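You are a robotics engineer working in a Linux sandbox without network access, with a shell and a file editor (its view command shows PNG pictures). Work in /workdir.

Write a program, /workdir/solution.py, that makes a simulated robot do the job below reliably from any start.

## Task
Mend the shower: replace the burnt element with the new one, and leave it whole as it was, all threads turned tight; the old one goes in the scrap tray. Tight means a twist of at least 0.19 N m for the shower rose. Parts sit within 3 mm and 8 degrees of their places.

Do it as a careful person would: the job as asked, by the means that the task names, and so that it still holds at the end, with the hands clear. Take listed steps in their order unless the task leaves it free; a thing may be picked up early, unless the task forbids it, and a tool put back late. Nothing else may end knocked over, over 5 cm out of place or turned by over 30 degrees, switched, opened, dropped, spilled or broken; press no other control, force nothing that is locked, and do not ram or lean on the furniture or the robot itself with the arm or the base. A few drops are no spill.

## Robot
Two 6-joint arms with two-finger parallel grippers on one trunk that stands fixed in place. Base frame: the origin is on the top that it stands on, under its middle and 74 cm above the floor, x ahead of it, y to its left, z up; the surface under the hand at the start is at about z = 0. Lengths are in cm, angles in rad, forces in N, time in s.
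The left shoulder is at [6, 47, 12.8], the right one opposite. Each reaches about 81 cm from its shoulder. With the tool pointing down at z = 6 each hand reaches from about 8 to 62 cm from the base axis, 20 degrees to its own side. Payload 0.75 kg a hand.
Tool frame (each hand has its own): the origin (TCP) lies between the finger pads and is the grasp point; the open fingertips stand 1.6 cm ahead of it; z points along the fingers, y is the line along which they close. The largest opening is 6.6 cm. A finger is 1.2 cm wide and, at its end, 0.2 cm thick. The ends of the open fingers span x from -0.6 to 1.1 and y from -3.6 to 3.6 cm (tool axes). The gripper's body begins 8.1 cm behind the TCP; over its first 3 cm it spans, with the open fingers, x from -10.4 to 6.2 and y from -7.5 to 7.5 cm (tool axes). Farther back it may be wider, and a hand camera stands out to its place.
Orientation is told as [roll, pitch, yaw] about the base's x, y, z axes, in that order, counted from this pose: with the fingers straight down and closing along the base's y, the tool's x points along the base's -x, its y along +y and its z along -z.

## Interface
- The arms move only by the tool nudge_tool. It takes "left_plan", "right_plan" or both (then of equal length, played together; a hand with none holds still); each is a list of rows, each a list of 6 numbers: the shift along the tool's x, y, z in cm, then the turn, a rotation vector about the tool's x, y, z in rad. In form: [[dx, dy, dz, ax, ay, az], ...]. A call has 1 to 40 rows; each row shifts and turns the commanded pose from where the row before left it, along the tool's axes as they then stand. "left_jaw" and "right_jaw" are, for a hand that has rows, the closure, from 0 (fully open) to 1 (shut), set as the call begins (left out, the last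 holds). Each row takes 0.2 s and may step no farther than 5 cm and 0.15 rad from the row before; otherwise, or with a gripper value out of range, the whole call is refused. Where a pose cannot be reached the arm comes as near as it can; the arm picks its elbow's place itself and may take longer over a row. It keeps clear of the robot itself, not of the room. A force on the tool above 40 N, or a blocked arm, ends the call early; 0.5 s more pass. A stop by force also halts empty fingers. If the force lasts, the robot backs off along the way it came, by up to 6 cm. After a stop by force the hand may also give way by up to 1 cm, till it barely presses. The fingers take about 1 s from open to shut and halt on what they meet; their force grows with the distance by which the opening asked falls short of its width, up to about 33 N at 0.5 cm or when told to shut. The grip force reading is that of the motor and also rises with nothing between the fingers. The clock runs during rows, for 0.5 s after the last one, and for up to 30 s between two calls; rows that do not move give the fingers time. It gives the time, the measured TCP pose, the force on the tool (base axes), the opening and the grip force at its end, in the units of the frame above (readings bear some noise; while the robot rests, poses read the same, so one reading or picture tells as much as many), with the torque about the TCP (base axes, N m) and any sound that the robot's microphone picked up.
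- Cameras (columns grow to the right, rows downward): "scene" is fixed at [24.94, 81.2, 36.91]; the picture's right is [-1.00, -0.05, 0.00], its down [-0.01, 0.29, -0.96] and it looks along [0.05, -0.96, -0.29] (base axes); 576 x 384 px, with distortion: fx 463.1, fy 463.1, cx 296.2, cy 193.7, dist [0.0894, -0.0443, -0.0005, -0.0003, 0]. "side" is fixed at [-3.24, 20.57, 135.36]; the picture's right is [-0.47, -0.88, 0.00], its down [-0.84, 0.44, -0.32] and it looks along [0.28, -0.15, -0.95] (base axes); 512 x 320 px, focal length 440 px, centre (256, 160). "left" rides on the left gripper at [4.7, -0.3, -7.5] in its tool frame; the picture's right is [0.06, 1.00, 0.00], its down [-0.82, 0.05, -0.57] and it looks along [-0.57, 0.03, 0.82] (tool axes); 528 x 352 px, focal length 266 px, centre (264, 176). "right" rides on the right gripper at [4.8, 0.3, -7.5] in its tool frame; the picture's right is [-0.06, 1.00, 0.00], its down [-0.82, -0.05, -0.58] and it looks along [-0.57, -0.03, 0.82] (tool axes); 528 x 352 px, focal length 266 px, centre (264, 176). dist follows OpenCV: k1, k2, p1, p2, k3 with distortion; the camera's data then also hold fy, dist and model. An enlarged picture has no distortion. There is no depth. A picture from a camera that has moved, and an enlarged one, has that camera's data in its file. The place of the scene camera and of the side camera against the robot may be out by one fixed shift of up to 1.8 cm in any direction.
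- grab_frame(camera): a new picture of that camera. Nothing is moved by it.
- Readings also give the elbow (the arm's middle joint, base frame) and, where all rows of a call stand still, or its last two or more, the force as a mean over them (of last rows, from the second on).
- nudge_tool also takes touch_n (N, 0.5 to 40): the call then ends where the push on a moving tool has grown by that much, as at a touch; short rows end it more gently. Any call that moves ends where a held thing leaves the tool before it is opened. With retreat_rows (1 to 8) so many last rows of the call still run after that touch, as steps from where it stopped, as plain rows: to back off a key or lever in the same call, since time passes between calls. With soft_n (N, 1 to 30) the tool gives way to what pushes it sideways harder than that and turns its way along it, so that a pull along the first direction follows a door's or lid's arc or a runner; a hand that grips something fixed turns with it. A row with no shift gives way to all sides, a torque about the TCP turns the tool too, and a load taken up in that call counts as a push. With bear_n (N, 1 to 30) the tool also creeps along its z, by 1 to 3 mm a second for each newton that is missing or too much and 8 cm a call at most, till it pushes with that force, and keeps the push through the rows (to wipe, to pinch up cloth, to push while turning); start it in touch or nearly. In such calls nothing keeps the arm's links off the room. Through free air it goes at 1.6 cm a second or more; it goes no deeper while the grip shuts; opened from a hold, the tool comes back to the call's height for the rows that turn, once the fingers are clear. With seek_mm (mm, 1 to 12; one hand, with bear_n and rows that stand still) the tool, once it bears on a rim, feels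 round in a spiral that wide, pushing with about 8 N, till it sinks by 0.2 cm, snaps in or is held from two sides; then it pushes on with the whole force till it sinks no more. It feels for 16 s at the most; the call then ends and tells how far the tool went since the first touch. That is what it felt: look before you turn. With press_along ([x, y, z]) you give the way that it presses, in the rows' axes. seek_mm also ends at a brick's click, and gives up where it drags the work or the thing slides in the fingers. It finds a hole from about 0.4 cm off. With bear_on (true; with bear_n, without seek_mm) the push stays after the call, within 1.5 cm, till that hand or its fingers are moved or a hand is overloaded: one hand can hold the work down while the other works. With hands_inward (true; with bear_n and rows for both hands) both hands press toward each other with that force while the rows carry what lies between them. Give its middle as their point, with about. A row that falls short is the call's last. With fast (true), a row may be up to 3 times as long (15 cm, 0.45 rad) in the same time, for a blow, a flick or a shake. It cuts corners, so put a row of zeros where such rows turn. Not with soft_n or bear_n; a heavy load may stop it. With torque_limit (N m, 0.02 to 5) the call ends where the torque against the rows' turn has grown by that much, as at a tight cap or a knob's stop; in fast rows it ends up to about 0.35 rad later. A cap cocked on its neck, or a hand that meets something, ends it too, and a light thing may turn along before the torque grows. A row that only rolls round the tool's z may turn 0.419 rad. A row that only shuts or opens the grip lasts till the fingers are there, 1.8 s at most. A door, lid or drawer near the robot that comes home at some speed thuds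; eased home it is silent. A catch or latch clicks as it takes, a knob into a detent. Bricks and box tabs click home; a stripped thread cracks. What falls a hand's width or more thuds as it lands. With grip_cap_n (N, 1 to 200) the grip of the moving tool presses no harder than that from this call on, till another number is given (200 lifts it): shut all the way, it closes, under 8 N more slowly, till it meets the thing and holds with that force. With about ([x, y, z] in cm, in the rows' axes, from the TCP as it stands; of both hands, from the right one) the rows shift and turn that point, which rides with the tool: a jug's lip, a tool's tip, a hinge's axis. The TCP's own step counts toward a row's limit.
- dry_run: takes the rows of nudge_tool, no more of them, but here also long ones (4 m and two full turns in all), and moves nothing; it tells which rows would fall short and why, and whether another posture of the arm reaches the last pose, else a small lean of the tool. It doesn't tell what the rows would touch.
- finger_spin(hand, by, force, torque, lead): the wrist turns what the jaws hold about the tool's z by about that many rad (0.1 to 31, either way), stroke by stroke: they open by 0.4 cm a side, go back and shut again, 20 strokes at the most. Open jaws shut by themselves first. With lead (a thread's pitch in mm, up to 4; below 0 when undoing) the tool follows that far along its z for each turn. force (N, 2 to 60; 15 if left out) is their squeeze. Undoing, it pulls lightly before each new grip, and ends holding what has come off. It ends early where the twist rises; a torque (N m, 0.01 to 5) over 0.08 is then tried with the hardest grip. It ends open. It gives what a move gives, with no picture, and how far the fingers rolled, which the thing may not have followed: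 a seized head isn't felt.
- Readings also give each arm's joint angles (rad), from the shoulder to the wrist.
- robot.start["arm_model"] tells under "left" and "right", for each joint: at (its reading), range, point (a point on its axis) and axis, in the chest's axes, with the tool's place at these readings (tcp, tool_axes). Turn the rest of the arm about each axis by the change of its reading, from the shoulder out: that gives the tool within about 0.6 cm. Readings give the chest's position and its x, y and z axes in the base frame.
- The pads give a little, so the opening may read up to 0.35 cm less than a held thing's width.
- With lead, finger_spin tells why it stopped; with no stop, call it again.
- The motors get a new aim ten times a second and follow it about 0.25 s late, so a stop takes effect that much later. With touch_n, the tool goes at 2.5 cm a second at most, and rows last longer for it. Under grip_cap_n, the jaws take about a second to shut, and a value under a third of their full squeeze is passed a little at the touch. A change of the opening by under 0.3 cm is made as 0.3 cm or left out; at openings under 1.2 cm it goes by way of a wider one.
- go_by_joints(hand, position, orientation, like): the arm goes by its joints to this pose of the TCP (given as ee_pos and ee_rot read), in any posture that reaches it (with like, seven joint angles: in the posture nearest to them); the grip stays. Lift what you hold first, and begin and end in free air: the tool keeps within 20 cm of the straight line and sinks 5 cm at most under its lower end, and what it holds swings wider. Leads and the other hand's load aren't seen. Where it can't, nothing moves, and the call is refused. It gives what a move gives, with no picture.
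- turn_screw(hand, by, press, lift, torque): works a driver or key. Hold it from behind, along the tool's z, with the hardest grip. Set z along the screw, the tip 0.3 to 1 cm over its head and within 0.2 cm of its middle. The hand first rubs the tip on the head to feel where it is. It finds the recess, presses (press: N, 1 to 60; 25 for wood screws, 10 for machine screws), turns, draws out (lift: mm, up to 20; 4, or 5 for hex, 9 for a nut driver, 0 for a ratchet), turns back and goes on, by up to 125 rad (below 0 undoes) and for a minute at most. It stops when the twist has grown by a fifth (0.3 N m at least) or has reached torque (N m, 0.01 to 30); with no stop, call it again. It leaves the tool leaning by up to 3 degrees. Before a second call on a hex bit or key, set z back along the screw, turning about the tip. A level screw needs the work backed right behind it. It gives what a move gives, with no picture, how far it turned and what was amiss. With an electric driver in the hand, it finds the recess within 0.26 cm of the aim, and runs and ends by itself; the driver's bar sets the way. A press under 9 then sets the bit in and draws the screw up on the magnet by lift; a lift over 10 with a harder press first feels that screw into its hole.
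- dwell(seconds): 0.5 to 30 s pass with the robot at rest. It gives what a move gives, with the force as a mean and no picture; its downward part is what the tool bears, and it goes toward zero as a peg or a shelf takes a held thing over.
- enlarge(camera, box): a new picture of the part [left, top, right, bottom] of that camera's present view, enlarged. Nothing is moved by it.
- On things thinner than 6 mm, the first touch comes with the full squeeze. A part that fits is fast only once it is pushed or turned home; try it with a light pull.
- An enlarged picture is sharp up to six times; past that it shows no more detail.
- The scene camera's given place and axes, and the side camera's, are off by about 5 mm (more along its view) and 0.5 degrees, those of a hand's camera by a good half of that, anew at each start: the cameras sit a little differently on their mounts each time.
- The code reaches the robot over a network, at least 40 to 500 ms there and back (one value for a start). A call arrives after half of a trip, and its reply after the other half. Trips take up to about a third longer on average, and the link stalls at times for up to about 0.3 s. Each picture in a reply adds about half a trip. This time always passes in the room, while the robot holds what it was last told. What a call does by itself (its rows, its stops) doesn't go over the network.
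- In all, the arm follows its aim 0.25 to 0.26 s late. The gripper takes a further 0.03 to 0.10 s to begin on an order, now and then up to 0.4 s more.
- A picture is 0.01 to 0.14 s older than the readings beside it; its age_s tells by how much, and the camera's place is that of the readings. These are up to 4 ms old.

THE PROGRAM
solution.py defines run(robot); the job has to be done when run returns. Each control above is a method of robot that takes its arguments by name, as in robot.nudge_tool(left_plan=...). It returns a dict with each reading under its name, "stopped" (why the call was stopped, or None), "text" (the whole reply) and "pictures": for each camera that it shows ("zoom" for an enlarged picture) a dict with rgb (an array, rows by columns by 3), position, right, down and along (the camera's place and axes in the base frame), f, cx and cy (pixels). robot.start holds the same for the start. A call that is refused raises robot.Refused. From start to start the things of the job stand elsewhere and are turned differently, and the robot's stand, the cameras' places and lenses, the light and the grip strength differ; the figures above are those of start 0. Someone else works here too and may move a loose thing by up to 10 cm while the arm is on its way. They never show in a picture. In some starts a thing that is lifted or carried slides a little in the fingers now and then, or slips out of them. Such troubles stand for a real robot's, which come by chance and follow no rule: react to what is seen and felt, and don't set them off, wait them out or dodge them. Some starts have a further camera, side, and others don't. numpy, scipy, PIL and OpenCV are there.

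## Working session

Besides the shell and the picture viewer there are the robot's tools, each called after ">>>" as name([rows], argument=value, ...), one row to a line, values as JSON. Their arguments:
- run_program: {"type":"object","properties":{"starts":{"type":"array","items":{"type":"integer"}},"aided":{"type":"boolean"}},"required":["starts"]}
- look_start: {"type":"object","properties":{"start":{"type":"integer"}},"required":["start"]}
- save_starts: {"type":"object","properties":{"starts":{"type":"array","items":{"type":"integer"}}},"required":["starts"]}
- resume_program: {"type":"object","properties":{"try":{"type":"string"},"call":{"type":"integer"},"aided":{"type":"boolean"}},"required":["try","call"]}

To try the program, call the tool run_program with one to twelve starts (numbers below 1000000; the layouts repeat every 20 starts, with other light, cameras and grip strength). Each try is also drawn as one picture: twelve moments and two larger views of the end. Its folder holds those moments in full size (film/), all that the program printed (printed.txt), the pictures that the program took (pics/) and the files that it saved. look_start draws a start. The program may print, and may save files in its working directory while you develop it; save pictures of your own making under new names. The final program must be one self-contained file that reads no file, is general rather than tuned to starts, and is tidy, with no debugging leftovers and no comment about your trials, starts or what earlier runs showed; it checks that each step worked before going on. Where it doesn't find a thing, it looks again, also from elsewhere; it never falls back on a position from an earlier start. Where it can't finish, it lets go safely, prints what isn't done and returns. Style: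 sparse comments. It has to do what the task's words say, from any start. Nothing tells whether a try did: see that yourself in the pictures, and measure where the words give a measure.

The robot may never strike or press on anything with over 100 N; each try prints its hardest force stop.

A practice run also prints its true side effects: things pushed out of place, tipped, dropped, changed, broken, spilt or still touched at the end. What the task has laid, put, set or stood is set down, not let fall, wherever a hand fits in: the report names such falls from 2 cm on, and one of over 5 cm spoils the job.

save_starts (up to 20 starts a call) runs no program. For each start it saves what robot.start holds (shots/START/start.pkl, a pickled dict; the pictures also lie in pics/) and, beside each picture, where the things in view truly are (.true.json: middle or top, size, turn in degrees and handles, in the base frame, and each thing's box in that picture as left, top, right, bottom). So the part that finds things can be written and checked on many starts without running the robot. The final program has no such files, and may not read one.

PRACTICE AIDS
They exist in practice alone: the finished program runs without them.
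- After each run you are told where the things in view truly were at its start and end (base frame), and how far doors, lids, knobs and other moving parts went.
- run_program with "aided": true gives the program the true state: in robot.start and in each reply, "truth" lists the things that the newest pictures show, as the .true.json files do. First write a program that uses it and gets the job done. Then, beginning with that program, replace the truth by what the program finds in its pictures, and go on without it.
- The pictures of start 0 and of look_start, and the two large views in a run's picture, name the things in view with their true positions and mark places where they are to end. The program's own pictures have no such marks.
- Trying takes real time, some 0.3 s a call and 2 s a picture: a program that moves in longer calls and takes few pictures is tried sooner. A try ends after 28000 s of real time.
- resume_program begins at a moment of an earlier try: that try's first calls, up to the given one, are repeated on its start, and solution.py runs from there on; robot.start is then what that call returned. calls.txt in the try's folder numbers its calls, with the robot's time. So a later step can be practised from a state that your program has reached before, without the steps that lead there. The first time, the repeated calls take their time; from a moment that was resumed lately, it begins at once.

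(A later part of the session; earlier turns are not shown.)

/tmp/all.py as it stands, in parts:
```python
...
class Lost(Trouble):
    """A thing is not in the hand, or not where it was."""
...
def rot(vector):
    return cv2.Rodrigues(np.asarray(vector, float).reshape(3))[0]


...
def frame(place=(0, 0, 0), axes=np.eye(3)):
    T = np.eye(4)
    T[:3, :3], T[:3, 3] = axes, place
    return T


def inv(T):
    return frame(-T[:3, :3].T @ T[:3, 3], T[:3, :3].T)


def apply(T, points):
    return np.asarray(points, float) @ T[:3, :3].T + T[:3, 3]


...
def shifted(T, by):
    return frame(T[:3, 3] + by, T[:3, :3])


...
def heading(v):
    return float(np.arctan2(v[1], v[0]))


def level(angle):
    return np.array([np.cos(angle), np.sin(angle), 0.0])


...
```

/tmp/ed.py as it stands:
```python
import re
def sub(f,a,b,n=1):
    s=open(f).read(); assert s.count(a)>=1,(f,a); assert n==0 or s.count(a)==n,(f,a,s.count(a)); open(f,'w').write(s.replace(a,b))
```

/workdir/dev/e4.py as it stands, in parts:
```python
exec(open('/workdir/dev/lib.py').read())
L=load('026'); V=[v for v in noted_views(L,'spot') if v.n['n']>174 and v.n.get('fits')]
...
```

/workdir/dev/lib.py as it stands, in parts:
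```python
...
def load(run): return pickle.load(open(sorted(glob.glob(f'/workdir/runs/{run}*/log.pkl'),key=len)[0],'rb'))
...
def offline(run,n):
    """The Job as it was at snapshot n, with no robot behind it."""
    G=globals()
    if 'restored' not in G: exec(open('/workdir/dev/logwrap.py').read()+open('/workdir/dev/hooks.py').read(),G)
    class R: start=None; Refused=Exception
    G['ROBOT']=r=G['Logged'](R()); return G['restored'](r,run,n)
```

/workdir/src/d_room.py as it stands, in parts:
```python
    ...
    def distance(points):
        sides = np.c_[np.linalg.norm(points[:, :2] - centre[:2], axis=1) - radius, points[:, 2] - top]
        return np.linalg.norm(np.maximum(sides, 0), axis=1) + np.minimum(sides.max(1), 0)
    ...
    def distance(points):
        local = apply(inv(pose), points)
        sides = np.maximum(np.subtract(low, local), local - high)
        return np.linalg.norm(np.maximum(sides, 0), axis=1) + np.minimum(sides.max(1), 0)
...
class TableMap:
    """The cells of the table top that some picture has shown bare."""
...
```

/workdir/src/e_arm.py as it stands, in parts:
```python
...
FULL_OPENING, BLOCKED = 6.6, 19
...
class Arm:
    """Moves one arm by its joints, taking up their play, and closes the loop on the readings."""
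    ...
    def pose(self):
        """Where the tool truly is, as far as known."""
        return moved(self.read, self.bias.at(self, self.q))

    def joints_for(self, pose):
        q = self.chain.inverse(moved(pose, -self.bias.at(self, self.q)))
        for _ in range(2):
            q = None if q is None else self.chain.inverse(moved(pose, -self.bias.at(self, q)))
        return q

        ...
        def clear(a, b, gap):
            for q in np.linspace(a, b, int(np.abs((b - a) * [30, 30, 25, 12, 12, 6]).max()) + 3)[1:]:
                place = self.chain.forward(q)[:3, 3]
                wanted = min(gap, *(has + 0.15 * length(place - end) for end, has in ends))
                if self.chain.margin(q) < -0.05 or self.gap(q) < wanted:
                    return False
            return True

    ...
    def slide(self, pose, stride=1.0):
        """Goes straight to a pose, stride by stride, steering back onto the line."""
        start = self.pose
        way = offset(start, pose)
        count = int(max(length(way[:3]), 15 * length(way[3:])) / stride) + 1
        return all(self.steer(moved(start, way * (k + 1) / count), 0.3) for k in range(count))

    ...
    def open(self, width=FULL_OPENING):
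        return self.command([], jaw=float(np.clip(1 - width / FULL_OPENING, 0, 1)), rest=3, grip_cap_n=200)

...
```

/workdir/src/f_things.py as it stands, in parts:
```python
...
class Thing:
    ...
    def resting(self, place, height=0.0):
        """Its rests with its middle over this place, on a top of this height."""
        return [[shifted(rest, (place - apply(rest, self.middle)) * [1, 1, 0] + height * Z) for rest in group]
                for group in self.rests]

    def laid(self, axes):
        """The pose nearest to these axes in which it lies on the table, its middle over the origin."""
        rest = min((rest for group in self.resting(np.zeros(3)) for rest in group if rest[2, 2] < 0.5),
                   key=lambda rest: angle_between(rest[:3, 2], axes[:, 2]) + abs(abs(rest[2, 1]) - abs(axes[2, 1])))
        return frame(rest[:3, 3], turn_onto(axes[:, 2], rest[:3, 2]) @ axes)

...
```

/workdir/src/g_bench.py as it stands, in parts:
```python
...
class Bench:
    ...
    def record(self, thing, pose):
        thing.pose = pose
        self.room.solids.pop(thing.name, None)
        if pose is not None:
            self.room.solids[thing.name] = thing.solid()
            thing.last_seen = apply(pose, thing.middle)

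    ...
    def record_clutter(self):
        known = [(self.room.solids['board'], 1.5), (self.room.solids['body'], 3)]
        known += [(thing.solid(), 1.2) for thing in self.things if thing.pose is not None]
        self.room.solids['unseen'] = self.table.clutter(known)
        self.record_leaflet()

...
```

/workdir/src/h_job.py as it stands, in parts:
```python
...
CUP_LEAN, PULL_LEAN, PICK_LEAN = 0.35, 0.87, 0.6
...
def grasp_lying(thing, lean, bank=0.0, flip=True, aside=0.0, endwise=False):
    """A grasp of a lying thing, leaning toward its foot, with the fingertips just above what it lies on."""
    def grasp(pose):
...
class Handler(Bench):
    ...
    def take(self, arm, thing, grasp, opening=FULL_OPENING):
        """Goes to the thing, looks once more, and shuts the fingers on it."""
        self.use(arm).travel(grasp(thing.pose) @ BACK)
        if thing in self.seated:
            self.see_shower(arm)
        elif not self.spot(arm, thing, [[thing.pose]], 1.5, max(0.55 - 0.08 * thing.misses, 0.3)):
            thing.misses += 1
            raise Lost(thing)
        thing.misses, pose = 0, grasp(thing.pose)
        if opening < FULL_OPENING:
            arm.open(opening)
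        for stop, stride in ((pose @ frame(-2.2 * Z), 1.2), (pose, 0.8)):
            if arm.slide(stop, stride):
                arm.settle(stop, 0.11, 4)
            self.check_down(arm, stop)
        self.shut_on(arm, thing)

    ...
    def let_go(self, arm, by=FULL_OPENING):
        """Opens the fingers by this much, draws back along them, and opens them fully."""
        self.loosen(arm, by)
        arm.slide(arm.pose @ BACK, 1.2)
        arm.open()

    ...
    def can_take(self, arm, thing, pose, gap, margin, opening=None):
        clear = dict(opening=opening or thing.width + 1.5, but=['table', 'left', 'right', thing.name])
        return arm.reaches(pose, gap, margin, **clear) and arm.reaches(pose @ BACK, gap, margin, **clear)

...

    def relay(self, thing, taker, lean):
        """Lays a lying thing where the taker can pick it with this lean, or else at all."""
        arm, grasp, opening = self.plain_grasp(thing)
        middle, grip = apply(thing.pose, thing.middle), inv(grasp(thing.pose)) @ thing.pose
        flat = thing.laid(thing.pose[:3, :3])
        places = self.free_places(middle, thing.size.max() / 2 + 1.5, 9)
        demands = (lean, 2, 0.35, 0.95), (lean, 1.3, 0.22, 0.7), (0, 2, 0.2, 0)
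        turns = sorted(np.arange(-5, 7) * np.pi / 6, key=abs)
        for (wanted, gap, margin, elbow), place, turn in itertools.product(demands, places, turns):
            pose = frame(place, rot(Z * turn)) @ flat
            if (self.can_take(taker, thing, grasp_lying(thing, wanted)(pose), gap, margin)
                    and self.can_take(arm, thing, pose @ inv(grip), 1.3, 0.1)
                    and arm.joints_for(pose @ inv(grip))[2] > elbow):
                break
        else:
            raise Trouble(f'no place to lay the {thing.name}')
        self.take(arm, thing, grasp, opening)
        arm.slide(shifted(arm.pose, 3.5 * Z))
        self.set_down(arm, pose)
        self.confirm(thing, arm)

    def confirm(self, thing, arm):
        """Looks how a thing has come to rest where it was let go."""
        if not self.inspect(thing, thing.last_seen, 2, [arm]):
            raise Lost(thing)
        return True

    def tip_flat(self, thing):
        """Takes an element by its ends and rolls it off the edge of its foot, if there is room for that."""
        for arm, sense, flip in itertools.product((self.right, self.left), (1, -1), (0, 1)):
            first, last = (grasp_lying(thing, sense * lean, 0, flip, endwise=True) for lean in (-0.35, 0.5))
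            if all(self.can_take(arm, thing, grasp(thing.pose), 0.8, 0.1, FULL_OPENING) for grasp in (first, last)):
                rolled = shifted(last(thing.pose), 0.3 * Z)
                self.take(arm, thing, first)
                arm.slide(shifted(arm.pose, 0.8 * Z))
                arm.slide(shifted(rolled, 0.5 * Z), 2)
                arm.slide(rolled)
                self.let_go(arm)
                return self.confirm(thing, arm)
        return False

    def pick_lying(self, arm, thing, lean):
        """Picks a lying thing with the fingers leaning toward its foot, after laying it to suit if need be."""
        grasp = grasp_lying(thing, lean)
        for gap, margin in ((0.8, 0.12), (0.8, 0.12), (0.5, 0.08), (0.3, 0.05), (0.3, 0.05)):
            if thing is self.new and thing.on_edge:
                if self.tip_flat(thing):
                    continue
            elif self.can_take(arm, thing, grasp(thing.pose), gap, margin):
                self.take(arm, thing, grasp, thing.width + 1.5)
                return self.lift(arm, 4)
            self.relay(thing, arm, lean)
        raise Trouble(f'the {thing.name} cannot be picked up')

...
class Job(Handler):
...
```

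>>> run_program(starts=[320,321,323,324,325,326,329,330,333,334,336,339], aided=true)

```text
start 320: the program ran to its end; ended at 794 s after 448 calls; force stops 0; side effects: none; picture: runs/049_start320/film.png
truly, at the start (base frame, cm): new element middle [22.0, -1.0, 1.0], turned 143.0 degrees; shower rose middle [36.5, -10.0, 11.1], turned -90.0 degrees; shower scrap top [36.5, 23.0, 0.4], turned -90.0 degrees; slotted block middle [35.0, 7.0, 0.8], turned -90.0 degrees; scrap tray middle [36.5, 23.0, 1.5], turned -90.0 degrees; shower leaflet middle [62.1, -23.1, 13.3], turned -100.0 degrees
truly, at the end (base frame, cm): new element middle [36.5, -10.0, 10.5], turned 90.0 degrees; shower rose middle [36.5, -10.0, 11.1], turned 4.0 degrees; burnt element middle [37.0, 23.9, 1.4], turned -132.0 degrees; shower scrap top [36.5, 23.0, 0.4], turned -90.0 degrees; scrap tray middle [36.5, 23.0, 1.5], turned -90.0 degrees; slotted block middle [35.0, 7.0, 0.8], turned -90.0 degrees; shower leaflet middle [62.1, -23.1, 13.3], turned -100.0 degrees
MISPLACED [ 21.5 -30.4] -> [ 11.8 -33. ] rose [ 36.7 -30.5] 9
trouble: lost the cup 268
trouble: lost the rose 368
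real 694 s

start 321: the program ran to its end; ended at 709 s after 433 calls; force stops 0; side effects: none; picture: runs/049_start321/film.png
truly, at the start (base frame, cm): new element middle [33.7, 2.2, 1.0], turned -113.0 degrees; shower rose middle [26.5, -10.0, 11.1], turned -90.0 degrees; shower scrap top [26.5, 23.0, 0.4], turned -90.0 degrees; slotted block middle [25.0, 7.0, 0.8], turned -90.0 degrees; scrap tray middle [26.5, 23.0, 1.5], turned -90.0 degrees; shower leaflet middle [53.6, -1.3, 13.3], turned -81.0 degrees
truly, at the end (base frame, cm): new element middle [26.5, -10.0, 10.5], turned 89.0 degrees; shower rose middle [26.5, -10.0, 11.1], turned -166.0 degrees; burnt element middle [27.0, 23.4, 1.4], turned -140.0 degrees; shower scrap top [26.5, 23.0, 0.4], turned -90.0 degrees; scrap tray middle [26.5, 23.0, 1.5], turned -90.0 degrees; slotted block middle [25.0, 7.0, 0.8], turned -90.0 degrees
MISPLACED [ 40.5 -36.3] -> [ 30.8 -38.9] rose [ 27.3 -30.4] 5
trouble: lost the cup 247
real 645 s

start 323: the program ran to its end; ended at 675 s after 388 calls; force stops 0; side effects: none; picture: runs/049_start323/film.png
truly, at the start (base frame, cm): new element middle [19.6, 2.2, 1.0], turned -38.0 degrees; shower rose middle [36.5, -5.0, 11.1], turned -90.0 degrees; shower scrap top [36.5, 28.0, 0.4], turned -90.0 degrees; slotted block middle [35.0, 12.0, 0.8], turned -90.0 degrees; scrap tray middle [36.5, 28.0, 1.5], turned -90.0 degrees; shower leaflet middle [64.4, 1.3, 13.3], turned -99.0 degrees
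truly, at the end (base frame, cm): new element middle [36.5, -5.0, 10.5], turned 89.0 degrees; shower rose middle [36.5, -5.0, 11.1], turned 83.0 degrees; burnt element middle [36.1, 27.9, 1.6], turned 150.0 degrees; shower scrap top [36.5, 28.0, 0.4], turned -90.0 degrees; scrap tray middle [36.5, 28.0, 1.5], turned -90.0 degrees; slotted block middle [35.0, 12.0, 0.8], turned -90.0 degrees
MISPLACED [ 40.5 -38.2] -> [ 44.5 -31.3] rose [ 36.8 -24.5] 3
trouble: lost the cup 237
real 623 s

start 324: the program ran to its end; ended at 903 s after 617 calls; force stops 0; side effects: none; picture: runs/049_start324/film.png
truly, at the start (base frame, cm): new element middle [29.3, -6.2, 1.0], turned 88.0 degrees; shower rose middle [36.5, -15.0, 11.1], turned -90.0 degrees; shower scrap top [36.5, 18.0, 0.4], turned -90.0 degrees; slotted block middle [35.0, 2.0, 0.8], turned -90.0 degrees; scrap tray middle [36.5, 18.0, 1.5], turned -90.0 degrees; shower leaflet middle [63.3, -10.7, 13.3], turned -95.0 degrees
truly, at the end (base frame, cm): new element middle [36.5, -15.0, 10.5], turned 90.0 degrees; shower rose middle [36.5, -15.0, 11.1], turned 98.0 degrees; burnt element middle [36.9, 18.4, 1.4], turned -142.0 degrees; shower scrap top [36.5, 18.0, 0.4], turned -90.0 degrees; scrap tray middle [36.5, 18.0, 1.5], turned -90.0 degrees; slotted block middle [35.0, 2.0, 0.8], turned -90.0 degrees
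DROP ('cup', 1, 0.5) at call 295 [ 31.2 -22.8  15.2]
trouble: lost the cup 298
trouble: lost the cup 311
trouble: lost the rose 464
trouble: lost the rose 489
trouble: lost the rose 517
real 796 s

start 325: the program ran to its end; ended at 696 s after 437 calls; force stops 0; side effects: none; picture: runs/049_start325/film.png
truly, at the start (base frame, cm): new element middle [37.8, 3.8, 1.0], turned 161.0 degrees; shower rose middle [26.5, -15.0, 11.1], turned -90.0 degrees; shower scrap top [26.5, 18.0, 0.4], turned -90.0 degrees; slotted block middle [25.0, 2.0, 0.8], turned -90.0 degrees; scrap tray middle [26.5, 18.0, 1.5], turned -90.0 degrees; shower leaflet middle [55.6, -11.2, 13.3], turned -86.0 degrees
truly, at the end (base frame, cm): new element middle [26.5, -15.0, 10.5], turned 89.0 degrees; shower rose middle [26.5, -15.0, 11.1], turned 86.0 degrees; burnt element middle [26.8, 17.9, 1.6], turned 132.0 degrees; shower scrap top [26.5, 18.0, 0.4], turned -90.0 degrees; scrap tray middle [26.5, 18.0, 1.5], turned -90.0 degrees; slotted block middle [25.0, 2.0, 0.8], turned -90.0 degrees; shower leaflet middle [55.6, -11.2, 13.3], turned -86.0 degrees
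MISPLACED [ 40.5 -40.2] -> [ 44.5 -47.1] rose [ 27.2 -36.2] 7
trouble: lost the cup 279
real 643 s

start 326: the program ran to its end; ended at 701 s after 467 calls; force stops 0; side effects: none; picture: runs/049_start326/film.png
truly, at the start (base frame, cm): new element middle [20.6, -7.5, 1.0], turned 35.0 degrees; shower rose middle [36.5, -15.0, 11.1], turned -90.0 degrees; shower scrap top [36.5, 18.0, 0.4], turned -90.0 degrees; slotted block middle [35.0, 2.0, 0.8], turned -90.0 degrees; shower leaflet middle [61.2, -24.0, 13.3], turned -103.0 degrees; scrap tray middle [36.5, 18.0, 1.5], turned -90.0 degrees
truly, at the end (base frame, cm): new element middle [36.5, -15.0, 10.5], turned 90.0 degrees; shower rose middle [36.5, -15.0, 11.1], turned -133.0 degrees; burnt element middle [36.5, 17.7, 1.6], turned 138.0 degrees; shower scrap top [36.5, 18.0, 0.4], turned -90.0 degrees; scrap tray middle [36.5, 18.0, 1.5], turned -90.0 degrees; shower leaflet middle [61.2, -24.0, 13.3], turned -103.0 degrees; slotted block middle [35.0, 2.0, 0.8], turned -90.0 degrees
MISPLACED [ 40.5 -32.4] -> [ 30.8 -35. ] rose [ 21.5 -30.5] 2
trouble: lost the cup 272
real 642 s

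start 329: the program ran to its end; ended at 797 s after 528 calls; force stops 0; side effects: none; picture: runs/049_start329/film.png
truly, at the start (base frame, cm): new element middle [35.0, -5.0, 1.0], turned 99.0 degrees; shower rose middle [36.5, -15.0, 11.1], turned -90.0 degrees; shower scrap top [36.5, 18.0, 0.4], turned -90.0 degrees; slotted block middle [35.0, 2.0, 0.8], turned -90.0 degrees; scrap tray middle [36.5, 18.0, 1.5], turned -90.0 degrees; shower leaflet middle [62.8, -19.8, 13.3], turned -86.0 degrees
truly, at the end (base frame, cm): new element middle [36.5, -15.0, 10.5], turned 86.0 degrees; shower rose middle [36.5, -15.0, 11.1], turned 52.0 degrees; burnt element middle [36.5, 19.0, 1.4], turned -137.0 degrees; shower scrap top [36.5, 18.0, 0.4], turned -90.0 degrees; scrap tray middle [36.5, 18.0, 1.5], turned -90.0 degrees; slotted block middle [35.0, 2.0, 0.8], turned -90.0 degrees; shower leaflet middle [62.8, -19.8, 13.3], turned -86.0 degrees
DROP ('cup', 1, 0.25) at call 282 [ 25.6 -27.8  11.4]
trouble: lost the cup 285
real 723 s

start 330: the program ran to its end; ended at 770 s after 421 calls; force stops 0; side effects: none; picture: runs/049_start330/film.png
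truly, at the start (base frame, cm): new element middle [16.1, -8.9, 1.0], turned 127.0 degrees; shower rose middle [31.5, -10.0, 11.1], turned -90.0 degrees; shower scrap top [31.5, 23.0, 0.4], turned -90.0 degrees; slotted block middle [30.0, 7.0, 0.8], turned -90.0 degrees; scrap tray middle [31.5, 23.0, 1.5], turned -90.0 degrees; shower leaflet middle [56.6, -14.6, 13.3], turned -98.0 degrees
truly, at the end (base frame, cm): new element middle [31.5, -10.0, 10.5], turned 86.0 degrees; shower rose middle [31.5, -10.0, 11.1], turned 88.0 degrees; burnt element middle [32.1, 23.4, 1.4], turned -139.0 degrees; shower scrap top [31.5, 23.0, 0.4], turned -90.0 degrees; scrap tray middle [31.5, 23.0, 1.5], turned -90.0 degrees; slotted block middle [30.0, 7.0, 0.8], turned -90.0 degrees; shower leaflet middle [56.6, -14.6, 13.3], turned -98.0 degrees
MISPLACED [ 38.6 -42.1] -> [ 38.6 -34.1] rose [ 31.  -30.4] 3
trouble: lost the cup 275
real 686 s

start 333: the program ran to its end; ended at 913 s after 541 calls; force stops 0; side effects: none; picture: runs/049_start333/film.png
truly, at the start (base frame, cm): new element middle [25.4, 0.1, 1.0], turned 127.0 degrees; shower rose middle [36.5, -15.0, 11.1], turned -90.0 degrees; shower scrap top [36.5, 18.0, 0.4], turned -90.0 degrees; slotted block middle [35.0, 2.0, 0.8], turned -90.0 degrees; scrap tray middle [36.5, 18.0, 1.5], turned -90.0 degrees; shower leaflet middle [64.3, -5.1, 13.3], turned -86.0 degrees
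truly, at the end (base frame, cm): new element middle [36.5, -15.0, 10.5], turned 90.0 degrees; heating cup middle [36.5, -15.0, 10.7], turned -125.0 degrees; shower rose middle [36.5, -15.0, 11.1], turned 89.0 degrees; burnt element middle [37.7, 18.5, 1.4], turned -137.0 degrees; shower scrap top [36.5, 18.0, 0.4], turned -90.0 degrees; scrap tray middle [36.5, 18.0, 1.5], turned -90.0 degrees; slotted block middle [35.0, 2.0, 0.8], turned -90.0 degrees
DROP ('cup', 0, 0.8) at call 127 [ 26.2 -29.5   8.9]
trouble: lost the cup 130
trouble: lost the rose 441
real 816 s

start 334: the program ran to its end; ended at 1568 s after 975 calls; force stops 0; side effects: none; picture: runs/049_start334/film.png
truly, at the start (base frame, cm): new element middle [12.2, -5.7, 1.0], turned 169.0 degrees; shower rose middle [26.5, -5.0, 11.1], turned -90.0 degrees; shower scrap top [26.5, 28.0, 0.4], turned -90.0 degrees; slotted block middle [25.0, 12.0, 0.8], turned -90.0 degrees; scrap tray middle [26.5, 28.0, 1.5], turned -90.0 degrees; shower leaflet middle [55.5, -1.6, 13.3], turned -90.0 degrees
truly, at the end (base frame, cm): new element middle [15.0, -20.1, 1.2], turned -71.0 degrees; heating cup middle [24.1, -43.7, 3.2], turned -61.0 degrees; shower rose middle [26.8, -26.1, 3.6], turned -87.0 degrees; burnt element middle [26.5, 27.5, 1.6], turned 143.0 degrees; shower scrap top [26.5, 28.0, 0.4], turned -90.0 degrees; scrap tray middle [26.5, 28.0, 1.5], turned -90.0 degrees; slotted block middle [25.0, 12.0, 0.8], turned -90.0 degrees
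MISPLACED [ 31.  -40.2] -> [ 24.1 -44.2] rose [ 27.2 -26.6] 12
trouble: lost the new element 198
trouble: the new element cannot be picked up 370
trouble: the new element cannot be picked up 516
trouble: the new element cannot be picked up 665
trouble: the new element cannot be picked up 826
trouble: the new element cannot be picked up 973
GAVE UP 973 the new element cannot be picked up
real 1219 s

start 336: the program ran to its end; ended at 805 s after 533 calls; force stops 0; side effects: none; picture: runs/049_start336/film.png
truly, at the start (base frame, cm): new element middle [34.4, -5.5, 1.0], turned 100.0 degrees; shower rose middle [36.5, -15.0, 11.1], turned -90.0 degrees; shower scrap top [36.5, 18.0, 0.4], turned -90.0 degrees; scrap tray middle [36.5, 18.0, 1.5], turned -90.0 degrees; shower leaflet middle [66.6, -17.4, 13.3], turned -88.0 degrees; slotted block middle [35.0, 2.0, 0.8], turned -90.0 degrees
truly, at the end (base frame, cm): new element middle [36.5, -15.0, 10.5], turned 90.0 degrees; heating cup middle [36.5, -15.0, 10.7], turned -17.0 degrees; shower rose middle [36.5, -15.0, 11.1], turned 48.0 degrees; burnt element middle [36.2, 18.0, 1.6], turned 140.0 degrees; shower scrap top [36.5, 18.0, 0.4], turned -90.0 degrees; scrap tray middle [36.5, 18.0, 1.5], turned -90.0 degrees; slotted block middle [35.0, 2.0, 0.8], turned -90.0 degrees
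MISPLACED [ 23.4 -32.4] -> [ 13.4 -32.4] rose [ 36.7 -36.3] 12
trouble: lost the cup 284
trouble: lost the rose 393
real 732 s

start 339: the program ran to its end; ended at 911 s after 653 calls; force stops 0; side effects: none; picture: runs/049_start339/film.png
truly, at the start (base frame, cm): new element middle [29.1, 1.4, 1.0], turned -1.0 degrees; shower rose middle [36.5, -5.0, 11.1], turned -90.0 degrees; shower scrap top [36.5, 28.0, 0.4], turned -90.0 degrees; slotted block middle [35.0, 12.0, 0.8], turned -90.0 degrees; scrap tray middle [36.5, 28.0, 1.5], turned -90.0 degrees; shower leaflet middle [61.5, 1.8, 13.3], turned -84.0 degrees
truly, at the end (base frame, cm): new element middle [29.1, 1.4, 1.0], turned -1.0 degrees; shower rose middle [36.4, -26.3, 3.6], turned -88.0 degrees; burnt element middle [36.5, -5.0, 10.5], turned -90.0 degrees; shower scrap top [36.5, 28.0, 0.4], turned -90.0 degrees; scrap tray middle [36.5, 28.0, 1.5], turned -90.0 degrees; slotted block middle [35.0, 12.0, 0.8], turned -90.0 degrees
DROP ('cup', 0, 0.5) at call 122 [ 29.6 -11.6  15.6]
trouble: lost the cup 125
trouble: the cup was not found 235
trouble: the cup was not found 339
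trouble: the cup was not found 443
trouble: the cup was not found 547
trouble: the cup was not found 651
GAVE UP 651 the cup was not found
real 858 s
```

```bash
cd /workdir; awk '$1>=190 && $1<=375' runs/049_start334/trace.txt | cut -c1-170
```

```text
191 spot scrap tray sup 0.90 n 100 at [27.54 27.57 -0.2 ] off 
192 < inspect 1.0 
192 > fit_new
192 > find new element
192 > inspect new element  
195 spot new element sup 0.53 n 80 at [13.76 -4.06  0.67] off 
195 spot new element sup 0.92 n 107 at [12.5  -7.76  1.05] off 
196 < inspect 1.0 
196 > pick_lying right new element 
196 > take right new element  
198 spot new element sup 0.08 n 105 at [13.91 -8.33  1.06] off [ 1.412 -0.575  0.013 -0.009 -0.036  0.046]
198 TROUBLE lost the new element
198 > free_hands
198 > regain new element
198 > find new element
198 > inspect new element  
200 spot new element sup 0.38 n 102 at [ 15.72 -11.41  -0.05] off 
200 spot new element sup 0.53 n 105 at [ 16.68 -11.21  -0.94] off 
202 spot new element sup 0.47 n 103 at [16.82 -9.27  2.  ] off 
202 spot new element sup 0.48 n 106 at [ 16.09 -10.71   1.36] off 
202 < inspect 0.0 
202 > sweep 
219 > inspect new element  
222 spot new element sup 0.83 n 106 at [ 15.74 -13.03   1.43] off 
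222 spot new element sup 0.50 n 105 at [ 16.88 -10.42   0.58] off 
223 < inspect 1.0 
223 > fit_new
223 > pick_lying right new element 
223 > tip_flat new element
223 > relay new element right 
223 > take right new element  
225 spot new element sup 0.66 n 106 at [ 15.71 -13.04   1.39] off [-0.022 -0.013 -0.034  0.001  0.018 -0.003]
237 > set_down right 
243 > let_go right 
249 > inspect new element   
251 spot new element sup 0.84 n 100 at [ 16.52 -24.24   1.38] off 
251 spot new element sup 0.44 n 106 at [ 16.73 -23.91   0.63] off 
252 < inspect 1.0 
252 > tip_flat new element
252 > relay new element right 
252 > take right new element  
254 spot new element sup 0.80 n 85 at [ 16.71 -24.53   1.4 ] off [ 0.191 -0.293  0.025  0.039 -0.08   0.019]
267 > set_down right 
273 > let_go right 
279 > inspect new element   
281 spot new element sup 0.85 n 100 at [ 16.19 -31.81   1.35] off 
281 spot new element sup 0.49 n 105 at [ 16.04 -31.87   1.22] off 
282 < inspect 1.0 
282 > tip_flat new element
282 > relay new element right 
282 > take right new element  
284 spot new element sup 0.79 n 85 at [ 16.36 -32.14   1.43] off [ 0.164 -0.327  0.076  0.029 -0.078  0.017]
296 > set_down right 
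301 > let_go right 
307 > inspect new element   
309 spot new element sup 0.86 n 101 at [ 16.16 -22.16   1.38] off 
309 spot new element sup 0.49 n 107 at [ 15.64 -22.29   1.15] off 
310 < inspect 1.0 
310 > tip_flat new element
310 > relay new element right 
310 > take right new element  
312 spot new element sup 0.72 n 81 at [ 16.3  -22.46   1.4 ] off [ 0.139 -0.297  0.022 -0.001  0.03  -0.008]
325 > set_down right 
331 > let_go right 
337 > inspect new element   
339 spot new element sup 0.85 n 100 at [ 16.27 -32.02   1.38] off 
339 spot new element sup 0.48 n 106 at [ 16.13 -31.99   1.03] off 
340 < inspect 1.0 
340 > tip_flat new element
340 > relay new element right 
340 > take right new element  
342 spot new element sup 0.73 n 88 at [ 16.44 -32.34   1.43] off [ 0.166 -0.317  0.047  0.031 -0.07   0.015]
356 > set_down right 
361 > let_go right 
367 > inspect new element   
369 spot new element sup 0.86 n 101 at [ 16.01 -22.34   1.41] off 
369 spot new element sup 0.50 n 107 at [ 15.5  -22.44   1.07] off 
370 < inspect 1.0 
370 TROUBLE the new element cannot be picked up
370 > free_hands
370 > fit_new
370 > pick_lying right new element 
370 > tip_flat new element
370 > relay new element right 
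370 > take right new element  
372 spot new element sup 0.73 n 85 at [ 16.2  -22.62   1.39] off [ 0.189 -0.282 -0.024  0.032 -0.073  0.016]
```

View /workdir/runs/049_start334/film.png

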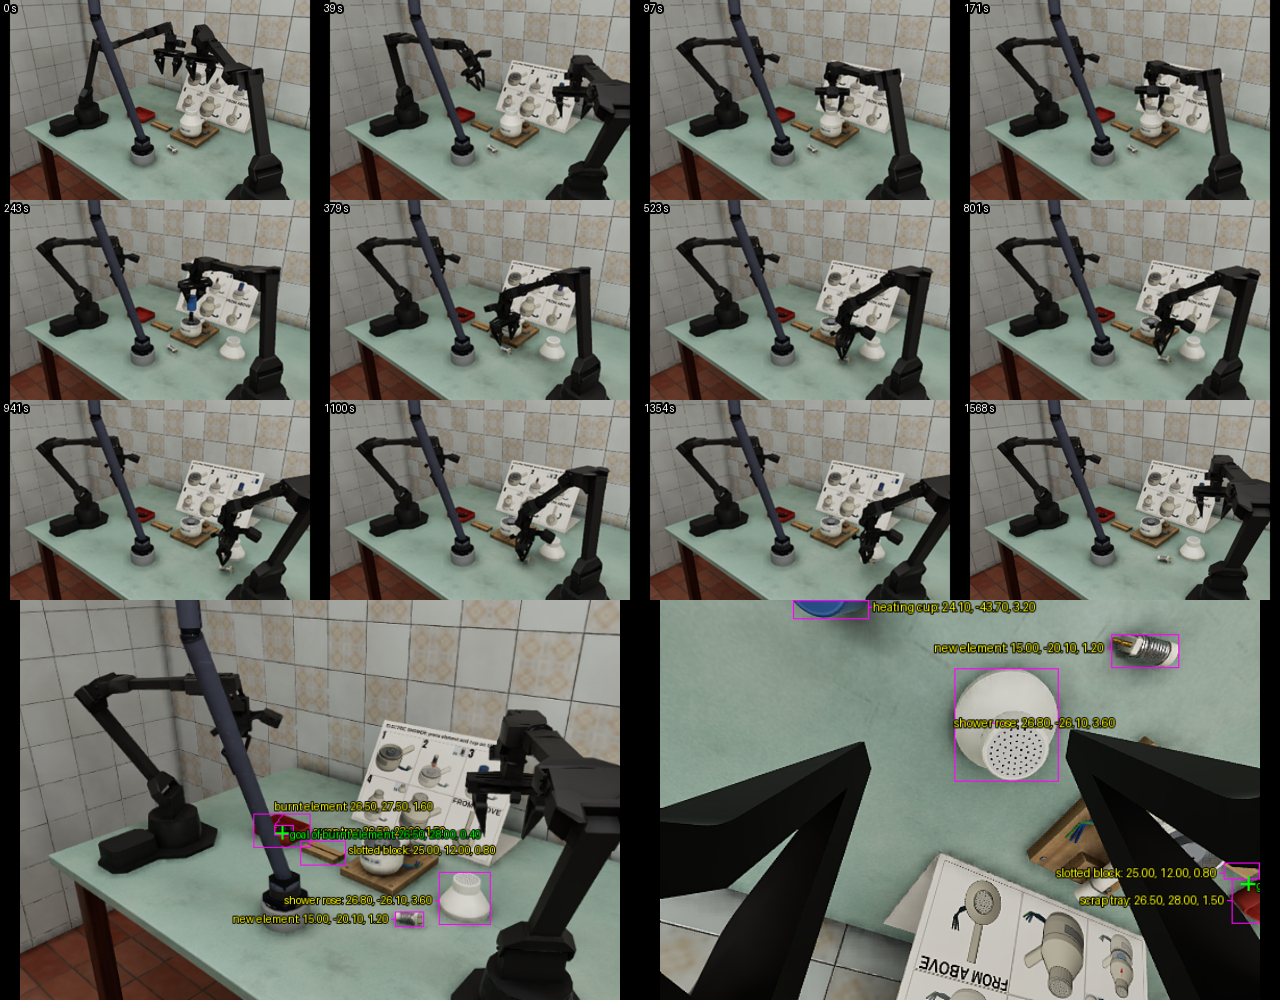

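```bash
cd /workdir && python - <<'E'
import sys; sys.path.insert(0,'/tmp')
from ed import sub
sub('src/h_job.py', '''    def relay(self, thing, taker, lean):
        """Lays a lying thing where the taker can pick it with this lean, or else at all."""
''', '''    def tipping(self, thing, pose, gap, margin):
        """The arm and the two grasps between which it can roll an element that lies in this pose, or None."""
        for arm, sense, flip in itertools.product((self.right, self.left), (1, -1), (0, 1)):
            grasps = [grasp_lying(thing, sense * lean, 0, flip, endwise=True) for lean in (-0.35, 0.5)]
            if all(self.can_take(arm, thing, grasp(pose), gap, margin, FULL_OPENING) for grasp in grasps):
                return arm, *grasps
        return None

    def needs_tipping(self, thing):
        return thing is self.new and thing.on_edge

    def relay(self, thing, taker, lean):
        """Lays a lying thing where it can be tipped flat, or where the taker can pick it with this lean or at all."""
''')
sub('src/h_job.py', '''            if (self.can_take(taker, thing, grasp_lying(thing, wanted)(pose), gap, margin)
                    and self.can_take(arm, thing, pose @ inv(grip), 1.3, 0.1)
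                    and arm.joints_for(pose @ inv(grip))[2] > elbow):
                break
''', '''            if not self.can_take(arm, thing, pose @ inv(grip), 1.3, 0.1) or arm.joints_for(pose @ inv(grip))[2] < elbow:
                continue
            if (self.tipping(thing, pose, gap, margin) if wanted and self.needs_tipping(thing)
                    else self.can_take(taker, thing, grasp_lying(thing, wanted)(pose), gap, margin)):
                break
''')
sub('src/h_job.py', '''    def tip_flat(self, thing):
        """Takes an element by its ends and rolls it off the edge of its foot, if there is room for that."""
        for arm, sense, flip in itertools.product((self.right, self.left), (1, -1), (0, 1)):
            first, last = (grasp_lying(thing, sense * lean, 0, flip, endwise=True) for lean in (-0.35, 0.5))
            if all(self.can_take(arm, thing, grasp(thing.pose), 0.8, 0.1, FULL_OPENING) for grasp in (first, last)):
                rolled = shifted(last(thing.pose), 0.3 * Z)
                self.take(arm, thing, first)
                arm.slide(shifted(arm.pose, 0.8 * Z))
                arm.slide(shifted(rolled, 0.5 * Z), 2)
                arm.slide(rolled)
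                self.let_go(arm)
                return self.confirm(thing, arm)
        return False
''', '''    def tip_flat(self, thing, arm, first, last):
        """Takes an element by its ends and rolls it off the edge of its foot."""
        rolled = shifted(last(thing.pose), 0.3 * Z)
        self.take(arm, thing, first)
        arm.slide(shifted(arm.pose, 0.8 * Z))
        arm.slide(shifted(rolled, 0.5 * Z), 2)
        arm.slide(rolled)
        self.let_go(arm)
        self.confirm(thing, arm)
''')
sub('src/h_job.py', '''            raise Lost(thing)
        return True

''', '''            raise Lost(thing)

''')
sub('src/h_job.py', '''            if thing is self.new and thing.on_edge:
                if self.tip_flat(thing):
                    continue
''', '''            if self.needs_tipping(thing):
                way = self.tipping(thing, thing.pose, gap, margin)
                if way:
                    self.tip_flat(thing, *way)
                    continue
''')
E
awk 'length>120' src/*.py
cat > /tmp/p4.py <<'E'
exec(open('/workdir/dev/lib.py').read())
import time
class Stop(Exception): pass
for rn,n in (('049_start334',223),('049_start334',252),('049_start334',282)):
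    J=offline(rn,n); th=J.new
    def take(self,*a,**k): pass
    def set_down(self,arm,pose): print('  ->',arm.hand,pose[:3,3],heading(pose[:3,2]),'tip',J.tipping(th,pose,2,.35) is not None,J.tipping(th,pose,1.3,.22) is not None); raise Stop
    Job.take=take; Job.set_down=set_down; Arm.slide=lambda *a,**k: None
    print(n,th.pose[:3,3],th.on_edge,J.tipping(th,th.pose,.8,.1),J.tipping(th,th.pose,.3,.05)); t=time.time()
    try: J.relay(th,J.right,PICK_LEAN)
    except (Stop,Trouble) as e: print('  ',repr(e),time.time()-t)
E
python /tmp/p4.py
```

```text
223 [ 15.735 -13.027   1.428] True None None
  -> right [ 42.121 -36.096   1.33 ] 1.4137166941154113 tip True True
   Stop() 11.005630731582642
252 [ 16.518 -24.238   1.377] True None None
  -> right [ 42.029 -34.134   1.33 ] 1.3613568165555794 tip True True
   Stop() 3.8518457412719727
282 [ 16.195 -31.81    1.355] True None None
  -> right [ 42.029 -34.134   1.33 ] 1.361356816555547 tip True True
   Stop() 5.288506507873535
```

```bash
cd /workdir && nproc && cat > dev/plan_test.py <<'E'
exec(open('/workdir/dev/lib.py').read())
import time, multiprocessing as mp
class Done(Exception): pass
def trial(args):
    rn,seed=args; L=load(rn); ns=[x['n'] for x in L['notes'] if x.get('step')=='pick_lying']; del L
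    if not ns: return []
    out=[]; rng=np.random.default_rng(seed); J=offline(rn,ns[0]); th=J.new; P0=th.pose.copy(); mid=apply(P0,th.middle); steps=[]
    J.table.bare|=np.linalg.norm(TableMap.PLACES[...,:2]-mid[:2],axis=-1)<4; 
    def take(self,arm,thing,grasp,opening=0): pass
    def set_down(self,arm,pose): self.record(th,pose); steps.append('relay%s'%apply(pose,th.middle)[:2].round(0))
    def tip_flat(self,thing,*a):
        p=thing.pose; self.record(th,frame(apply(p,th.middle)*[1,1,0])@th.laid(p[:3,:3]@rot(Z*np.pi/2))); steps.append('tip')
    Job.take=take; Job.set_down=set_down; Job.tip_flat=tip_flat; Arm.slide=lambda *a,**k: None; Job.confirm=lambda *a: None; Job.lift=lambda *a: None
    for k in range(6):
        for _ in range(50):
            place=mid+rng.uniform(5,10)*level(rng.uniform(0,7))
            if J.room.distance(place[None]*[1,1,0]+Z,['table','left','right',th.name])>2.8: break
        group=th.resting(place)[int(k>=4)]; J.record(th,group[rng.integers(40)]); J.record_clutter(); steps.clear(); t=time.time()
        try: J.pick_lying(J.right,th,PICK_LEAN); res='ok'
        except Trouble as e: res='FAIL '+str(e)
        out.append(f'{rn} {"flat" if k>=4 else "edge"} {place[:2].round(0)} {" ".join(steps)} {res} {time.time()-t:.0f}s')
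    return out
if __name__=='__main__':
    runs=[d.split('/')[1] for d in sorted(glob.glob('runs/04[14]_*'))]
    with mp.Pool(int(sys.argv[1]),maxtasksperchild=1) as p:
        for o in p.imap(trial,[(r,i) for i,r in enumerate(runs)]): print('\n'.join(x for x in o),flush=True)
E
OMP_NUM_THREADS=1 OPENBLAS_NUM_THREADS=1 timeout 570 python dev/plan_test.py 4 2>&1 | grep -v ^trouble > /tmp/plan.txt; wc -l /tmp/plan.txt; cat /tmp/plan.txt | cut -c1-170
```

```text
2
144 /tmp/plan.txt
041_start506 edge [18. -0.] relay[ 18. -13.] tip relay[20. -1.] ok 9s
041_start506 edge [ 25. -11.] relay[22. -1.] tip relay[ 22. -13.] ok 9s
041_start506 edge [ 17. -16.] tip relay[23. -3.] ok 6s
041_start506 edge [28. -6.] relay[18. -5.] tip ok 5s
041_start506 flat [24.  0.]  ok 0s
041_start506 flat [17. -1.] relay[ 20. -13.] ok 5s
041_start507 edge [50.  7.] relay[23.  6.] tip relay[20. -9.] ok 11s
041_start507 edge [49.  1.] relay[23.  1.] tip ok 1s
041_start507 edge [45. -0.] relay[23.  1.] tip relay[ 20. -11.] ok 7s
041_start507 edge [48. -0.] relay[23. -1.] tip relay[ 20. -13.] ok 7s
041_start507 flat [49.  8.] relay[23. 10.] ok 3s
041_start507 flat [45. 10.] relay[23.  8.] ok 3s
041_start508 edge [43.  6.] relay[23.  6.] tip relay[18. -3.] ok 7s
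041_start508 edge [43. -4.] relay[23. -1.] tip relay[ 20. -13.] ok 7s
041_start508 edge [48.  9.] tip relay[23.  6.] ok 3s
041_start508 edge [50.  8.] relay[50. 18.] tip relay[23. 16.] ok 10s
041_start508 flat [48.  8.] relay[22.  8.] ok 4s
041_start508 flat [52.  7.] relay[22.  6.] ok 5s
041_start509 edge [29. -4.] relay[23.  5.] tip relay[18. -9.] ok 12s
041_start509 edge [29. -2.] relay[20. -9.] tip relay[ 20. -21.] ok 10s
041_start509 edge [27. -4.] relay[20.  5.] tip relay[18. -9.] ok 11s
041_start509 edge [42. -1.] relay[23.  1.] tip relay[ 20. -11.] ok 8s
041_start509 flat [43. -3.]  ok 0s
041_start509 flat [26. -3.] relay[18.  5.] ok 4s
041_start510 edge [ 9. -5.] relay[ 16. -17.] tip relay[ 16. -28.] ok 12s
041_start510 edge [ 22. -10.] relay[ 16. -21.] tip ok 5s
041_start510 edge [ 9. -8.] relay[18.  5.] tip relay[18. -7.] ok 14s
041_start510 edge [ 13. -14.] tip relay[ 18. -25.] ok 3s
041_start510 flat [21. -2.] relay[ 16. -11.] ok 6s
041_start510 flat [ 10. -12.] relay[ 18. -23.] ok 4s
041_start511 edge [ 25. -14.] relay[22. -3.] tip relay[18.  7.] ok 8s
041_start511 edge [24. -7.] tip relay[ 20. -17.] ok 5s
041_start511 edge [11. -7.] relay[ 18. -15.] tip relay[20.  5.] ok 13s
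041_start511 edge [22. -6.] tip relay[ 22. -17.] ok 5s
041_start511 flat [17. -1.]  ok 0s
041_start511 flat [28. -9.] relay[ 18. -15.] ok 4s
041_start512 edge [21.  7.] tip relay[18. -9.] ok 7s
041_start512 edge [27. -7.] relay[ 18. -11.] tip relay[ 22. -21.] ok 8s
041_start512 edge [27. -5.] relay[ 18. -11.] tip relay[ 20. -23.] ok 9s
041_start512 edge [27.  7.] relay[18.  1.] tip relay[ 18. -11.] ok 10s
041_start512 flat [18.  3.] relay[18. -9.] ok 6s
041_start512 flat [28.  7.] relay[20. -7.] ok 9s
041_start513 edge [25.  9.] tip relay[20. -9.] ok 8s
041_start513 edge [21.  6.] tip ok 0s
041_start513 edge [24.  6.] tip relay[20. -7.] ok 6s
041_start513 edge [19. -5.] tip relay[20.  6.] ok 5s
041_start513 flat [28.  6.] relay[18.  5.] ok 9s
041_start513 flat [17. -1.] relay[ 18. -13.] ok 6s
041_start514 edge [18. -2.] relay[ 31. -42.] tip relay[ 42. -42.] ok 40s
041_start514 edge [18. -1.] relay[16. 12.] tip relay[ 29. -44.] ok 27s
041_start514 edge [12.  1.] relay[16. 12.] tip relay[ 14. -23.] ok 16s
041_start514 edge [14. -0.] relay[ 31. -42.] tip relay[ 42. -42.] ok 38s
041_start514 flat [ 11. -14.] relay[ 16. -23.] ok 4s
041_start514 flat [ 8. -3.] relay[ 42. -42.] ok 24s
041_start515 edge [47. 20.] relay[22. 20.] tip relay[16. 10.] ok 7s
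041_start515 edge [60. 13.] relay[50. 16.] tip relay[22. 16.] ok 6s
041_start515 edge [56. 12.] relay[50. 18.] tip relay[22. 16.] ok 6s
041_start515 edge [59. 17.] relay[50. 24.] tip relay[23. 16.] ok 11s
041_start515 flat [60. 13.] relay[22. 14.] ok 7s
041_start515 flat [59. 13.] relay[22. 12.] ok 7s
041_start516 edge [41. -3.] relay[23. -1.] tip relay[ 20. -13.] ok 9s
041_start516 edge [29.  2.] relay[20. -1.] tip relay[ 20. -13.] ok 10s
041_start516 edge [ 25. -10.] relay[18. -1.] tip relay[ 18. -13.] ok 12s
041_start516 edge [27. -5.] relay[18. -9.] tip ok 4s
041_start516 flat [27. -1.] relay[18.  5.] ok 5s
041_start516 flat [41. -0.] relay[20. -9.] ok 9s
041_start519 edge [24. -1.] relay[18.  6.] tip relay[22. -5.] ok 12s
041_start519 edge [23.  5.] tip relay[22. -7.] ok 5s
041_start519 edge [25. -3.] relay[18.  6.] tip relay[20. -9.] ok 14s
041_start519 edge [26. -5.] relay[22.  6.] tip relay[22. -7.] ok 11s
041_start519 flat [27.  8.]  ok 0s
041_start519 flat [20.  2.] relay[22. -7.] ok 6s
044_start542 edge [27. -8.] relay[22.  1.] tip relay[18. -9.] ok 10s
044_start542 edge [17. -6.] relay[ 22. -17.] tip relay[ 16. -27.] ok 8s
044_start542 edge [ 21. -16.] tip relay[18. -5.] ok 3s
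044_start542 edge [ 18. -13.] tip relay[ 18. -25.] ok 4s
044_start542 flat [20. -5.] relay[ 20. -17.] ok 5s
044_start542 flat [ 14. -11.]  ok 0s
044_start544 edge [27.  3.] tip ok 0s
044_start544 edge [ 25. -15.] relay[22. -5.] tip relay[18.  5.] ok 8s
044_start544 edge [25.  3.] tip ok 0s
044_start544 edge [24. -6.] tip ok 0s
044_start544 flat [20. -4.] relay[ 18. -15.] ok 5s
044_start544 flat [28.  1.] relay[18. -5.] ok 5s
044_start546 edge [14. -3.] relay[ 20. -11.] tip relay[18.  1.] ok 10s
044_start546 edge [ 19. -17.] relay[20. -5.] tip ok 3s
044_start546 edge [ 26. -14.] relay[22. -5.] tip relay[18.  5.] ok 8s
044_start546 edge [ 16. -14.] tip ok 0s
044_start546 flat [29. -4.]  ok 0s
044_start546 flat [13. -5.]  ok 0s
044_start547 edge [50. -0.] relay[23.  1.] tip ok 2s
044_start547 edge [44. -1.] relay[23. -1.] tip relay[ 18. -11.] ok 7s
044_start547 edge [49. -3.] relay[23. -1.] tip ok 2s
044_start547 edge [50.  7.] relay[23.  6.] tip relay[18. -3.] ok 7s
044_start547 flat [48.  4.] relay[22.  6.] ok 4s
044_start547 flat [49. -4.] relay[22.  3.] ok 4s
044_start548 edge [42.  4.] relay[23.  5.] tip relay[18. -5.] ok 9s
044_start548 edge [51.  0.] relay[23.  1.] tip relay[ 20. -11.] ok 6s
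044_start548 edge [55.  4.] relay[50. 18.] tip relay[22. 16.] ok 9s
044_start548 edge [47. -5.] relay[23. -1.] tip relay[ 20. -13.] ok 7s
044_start548 flat [47. -5.] relay[22. -5.] ok 3s
044_start548 flat [52.  3.] relay[23.  5.] ok 2s
044_start549 edge [28. -0.] relay[20. -9.] tip relay[ 20. -21.] ok 10s
044_start549 edge [28. -4.] relay[18.  1.] tip relay[ 18. -11.] ok 11s
044_start549 edge [41. -0.] relay[23.  1.] tip relay[ 20. -11.] ok 7s
044_start549 edge [43. -2.] relay[23.  1.] tip relay[18. -9.] ok 8s
044_start549 flat [27. -5.] relay[ 18. -13.] ok 5s
044_start549 flat [26. -2.]  ok 0s
044_start550 edge [ 18. -16.] relay[18.  3.] tip relay[16. -9.] ok 17s
044_start550 edge [20. -6.] relay[18.  5.] tip relay[ 18. -11.] ok 14s
044_start550 edge [ 14. -17.] tip ok 0s
044_start550 edge [21. -3.] relay[18.  6.] tip relay[ 16. -11.] ok 11s
044_start550 flat [ 19. -15.] relay[ 16. -27.] ok 4s
044_start550 flat [ 18. -13.] relay[ 16. -25.] ok 4s
044_start553 edge [27. -6.] relay[ 20. -15.] tip relay[16. -7.] ok 12s
044_start553 edge [20.  6.] tip relay[20. -9.] ok 5s
044_start553 edge [18.  2.] relay[ 18. -11.] tip ok 5s
044_start553 edge [22. -8.] tip relay[ 18. -19.] ok 5s
044_start553 flat [18.  0.] relay[ 20. -11.] ok 5s
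044_start553 flat [28. -4.] relay[ 20. -13.] ok 5s
044_start554 edge [17. -3.] relay[ 29. -44.] tip relay[ 42. -44.] ok 50s
044_start554 edge [ 11. -13.] relay[ 29. -44.] tip relay[ 23. -38.] ok 24s
044_start554 edge [10. -1.] relay[ 31. -44.] tip ok 14s
044_start554 edge [17. -9.] relay[ 31. -44.] tip relay[ 23. -38.] ok 23s
044_start554 flat [18. -2.] relay[ 29. -42.] ok 8s
044_start554 flat [ 14. -11.] relay[ 16. -28.] ok 5s
044_start556 edge [41. -0.] relay[23. -1.] tip ok 3s
044_start556 edge [24. -4.] tip relay[18.  5.] ok 5s
044_start556 edge [41. -0.] relay[23.  1.] tip relay[ 20. -11.] ok 8s
044_start556 edge [27.  1.] tip relay[18.  6.] ok 5s
044_start556 flat [26. -8.] relay[ 18. -17.] ok 4s
044_start556 flat [40. -4.] relay[20. -7.] ok 7s
044_start559 edge [26. -3.] relay[20.  6.] tip relay[18. -5.] ok 11s
044_start559 edge [24. -0.] relay[ 20. -11.] tip relay[ 23. -21.] ok 9s
044_start559 edge [30.  8.] relay[22.  1.] tip relay[18. -9.] ok 8s
044_start559 edge [25. -1.] relay[ 18. -11.] tip ok 4s
044_start559 flat [21.  3.] relay[20. -7.] ok 4s
044_start559 flat [25. -6.]  ok 0s
044_start569 edge [26. -6.] relay[18.  1.] tip ok 5s
044_start569 edge [41. -2.] relay[22. -1.] tip relay[ 18. -11.] ok 8s
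044_start569 edge [43. -3.] relay[22. -3.] tip relay[ 18. -15.] ok 7s
044_start569 edge [44. -4.] relay[22. -3.] tip relay[ 18. -15.] ok 7s
044_start569 flat [43. -2.] relay[20. -9.] ok 6s
044_start569 flat [26. -8.] relay[ 18. -17.] ok 3s
```

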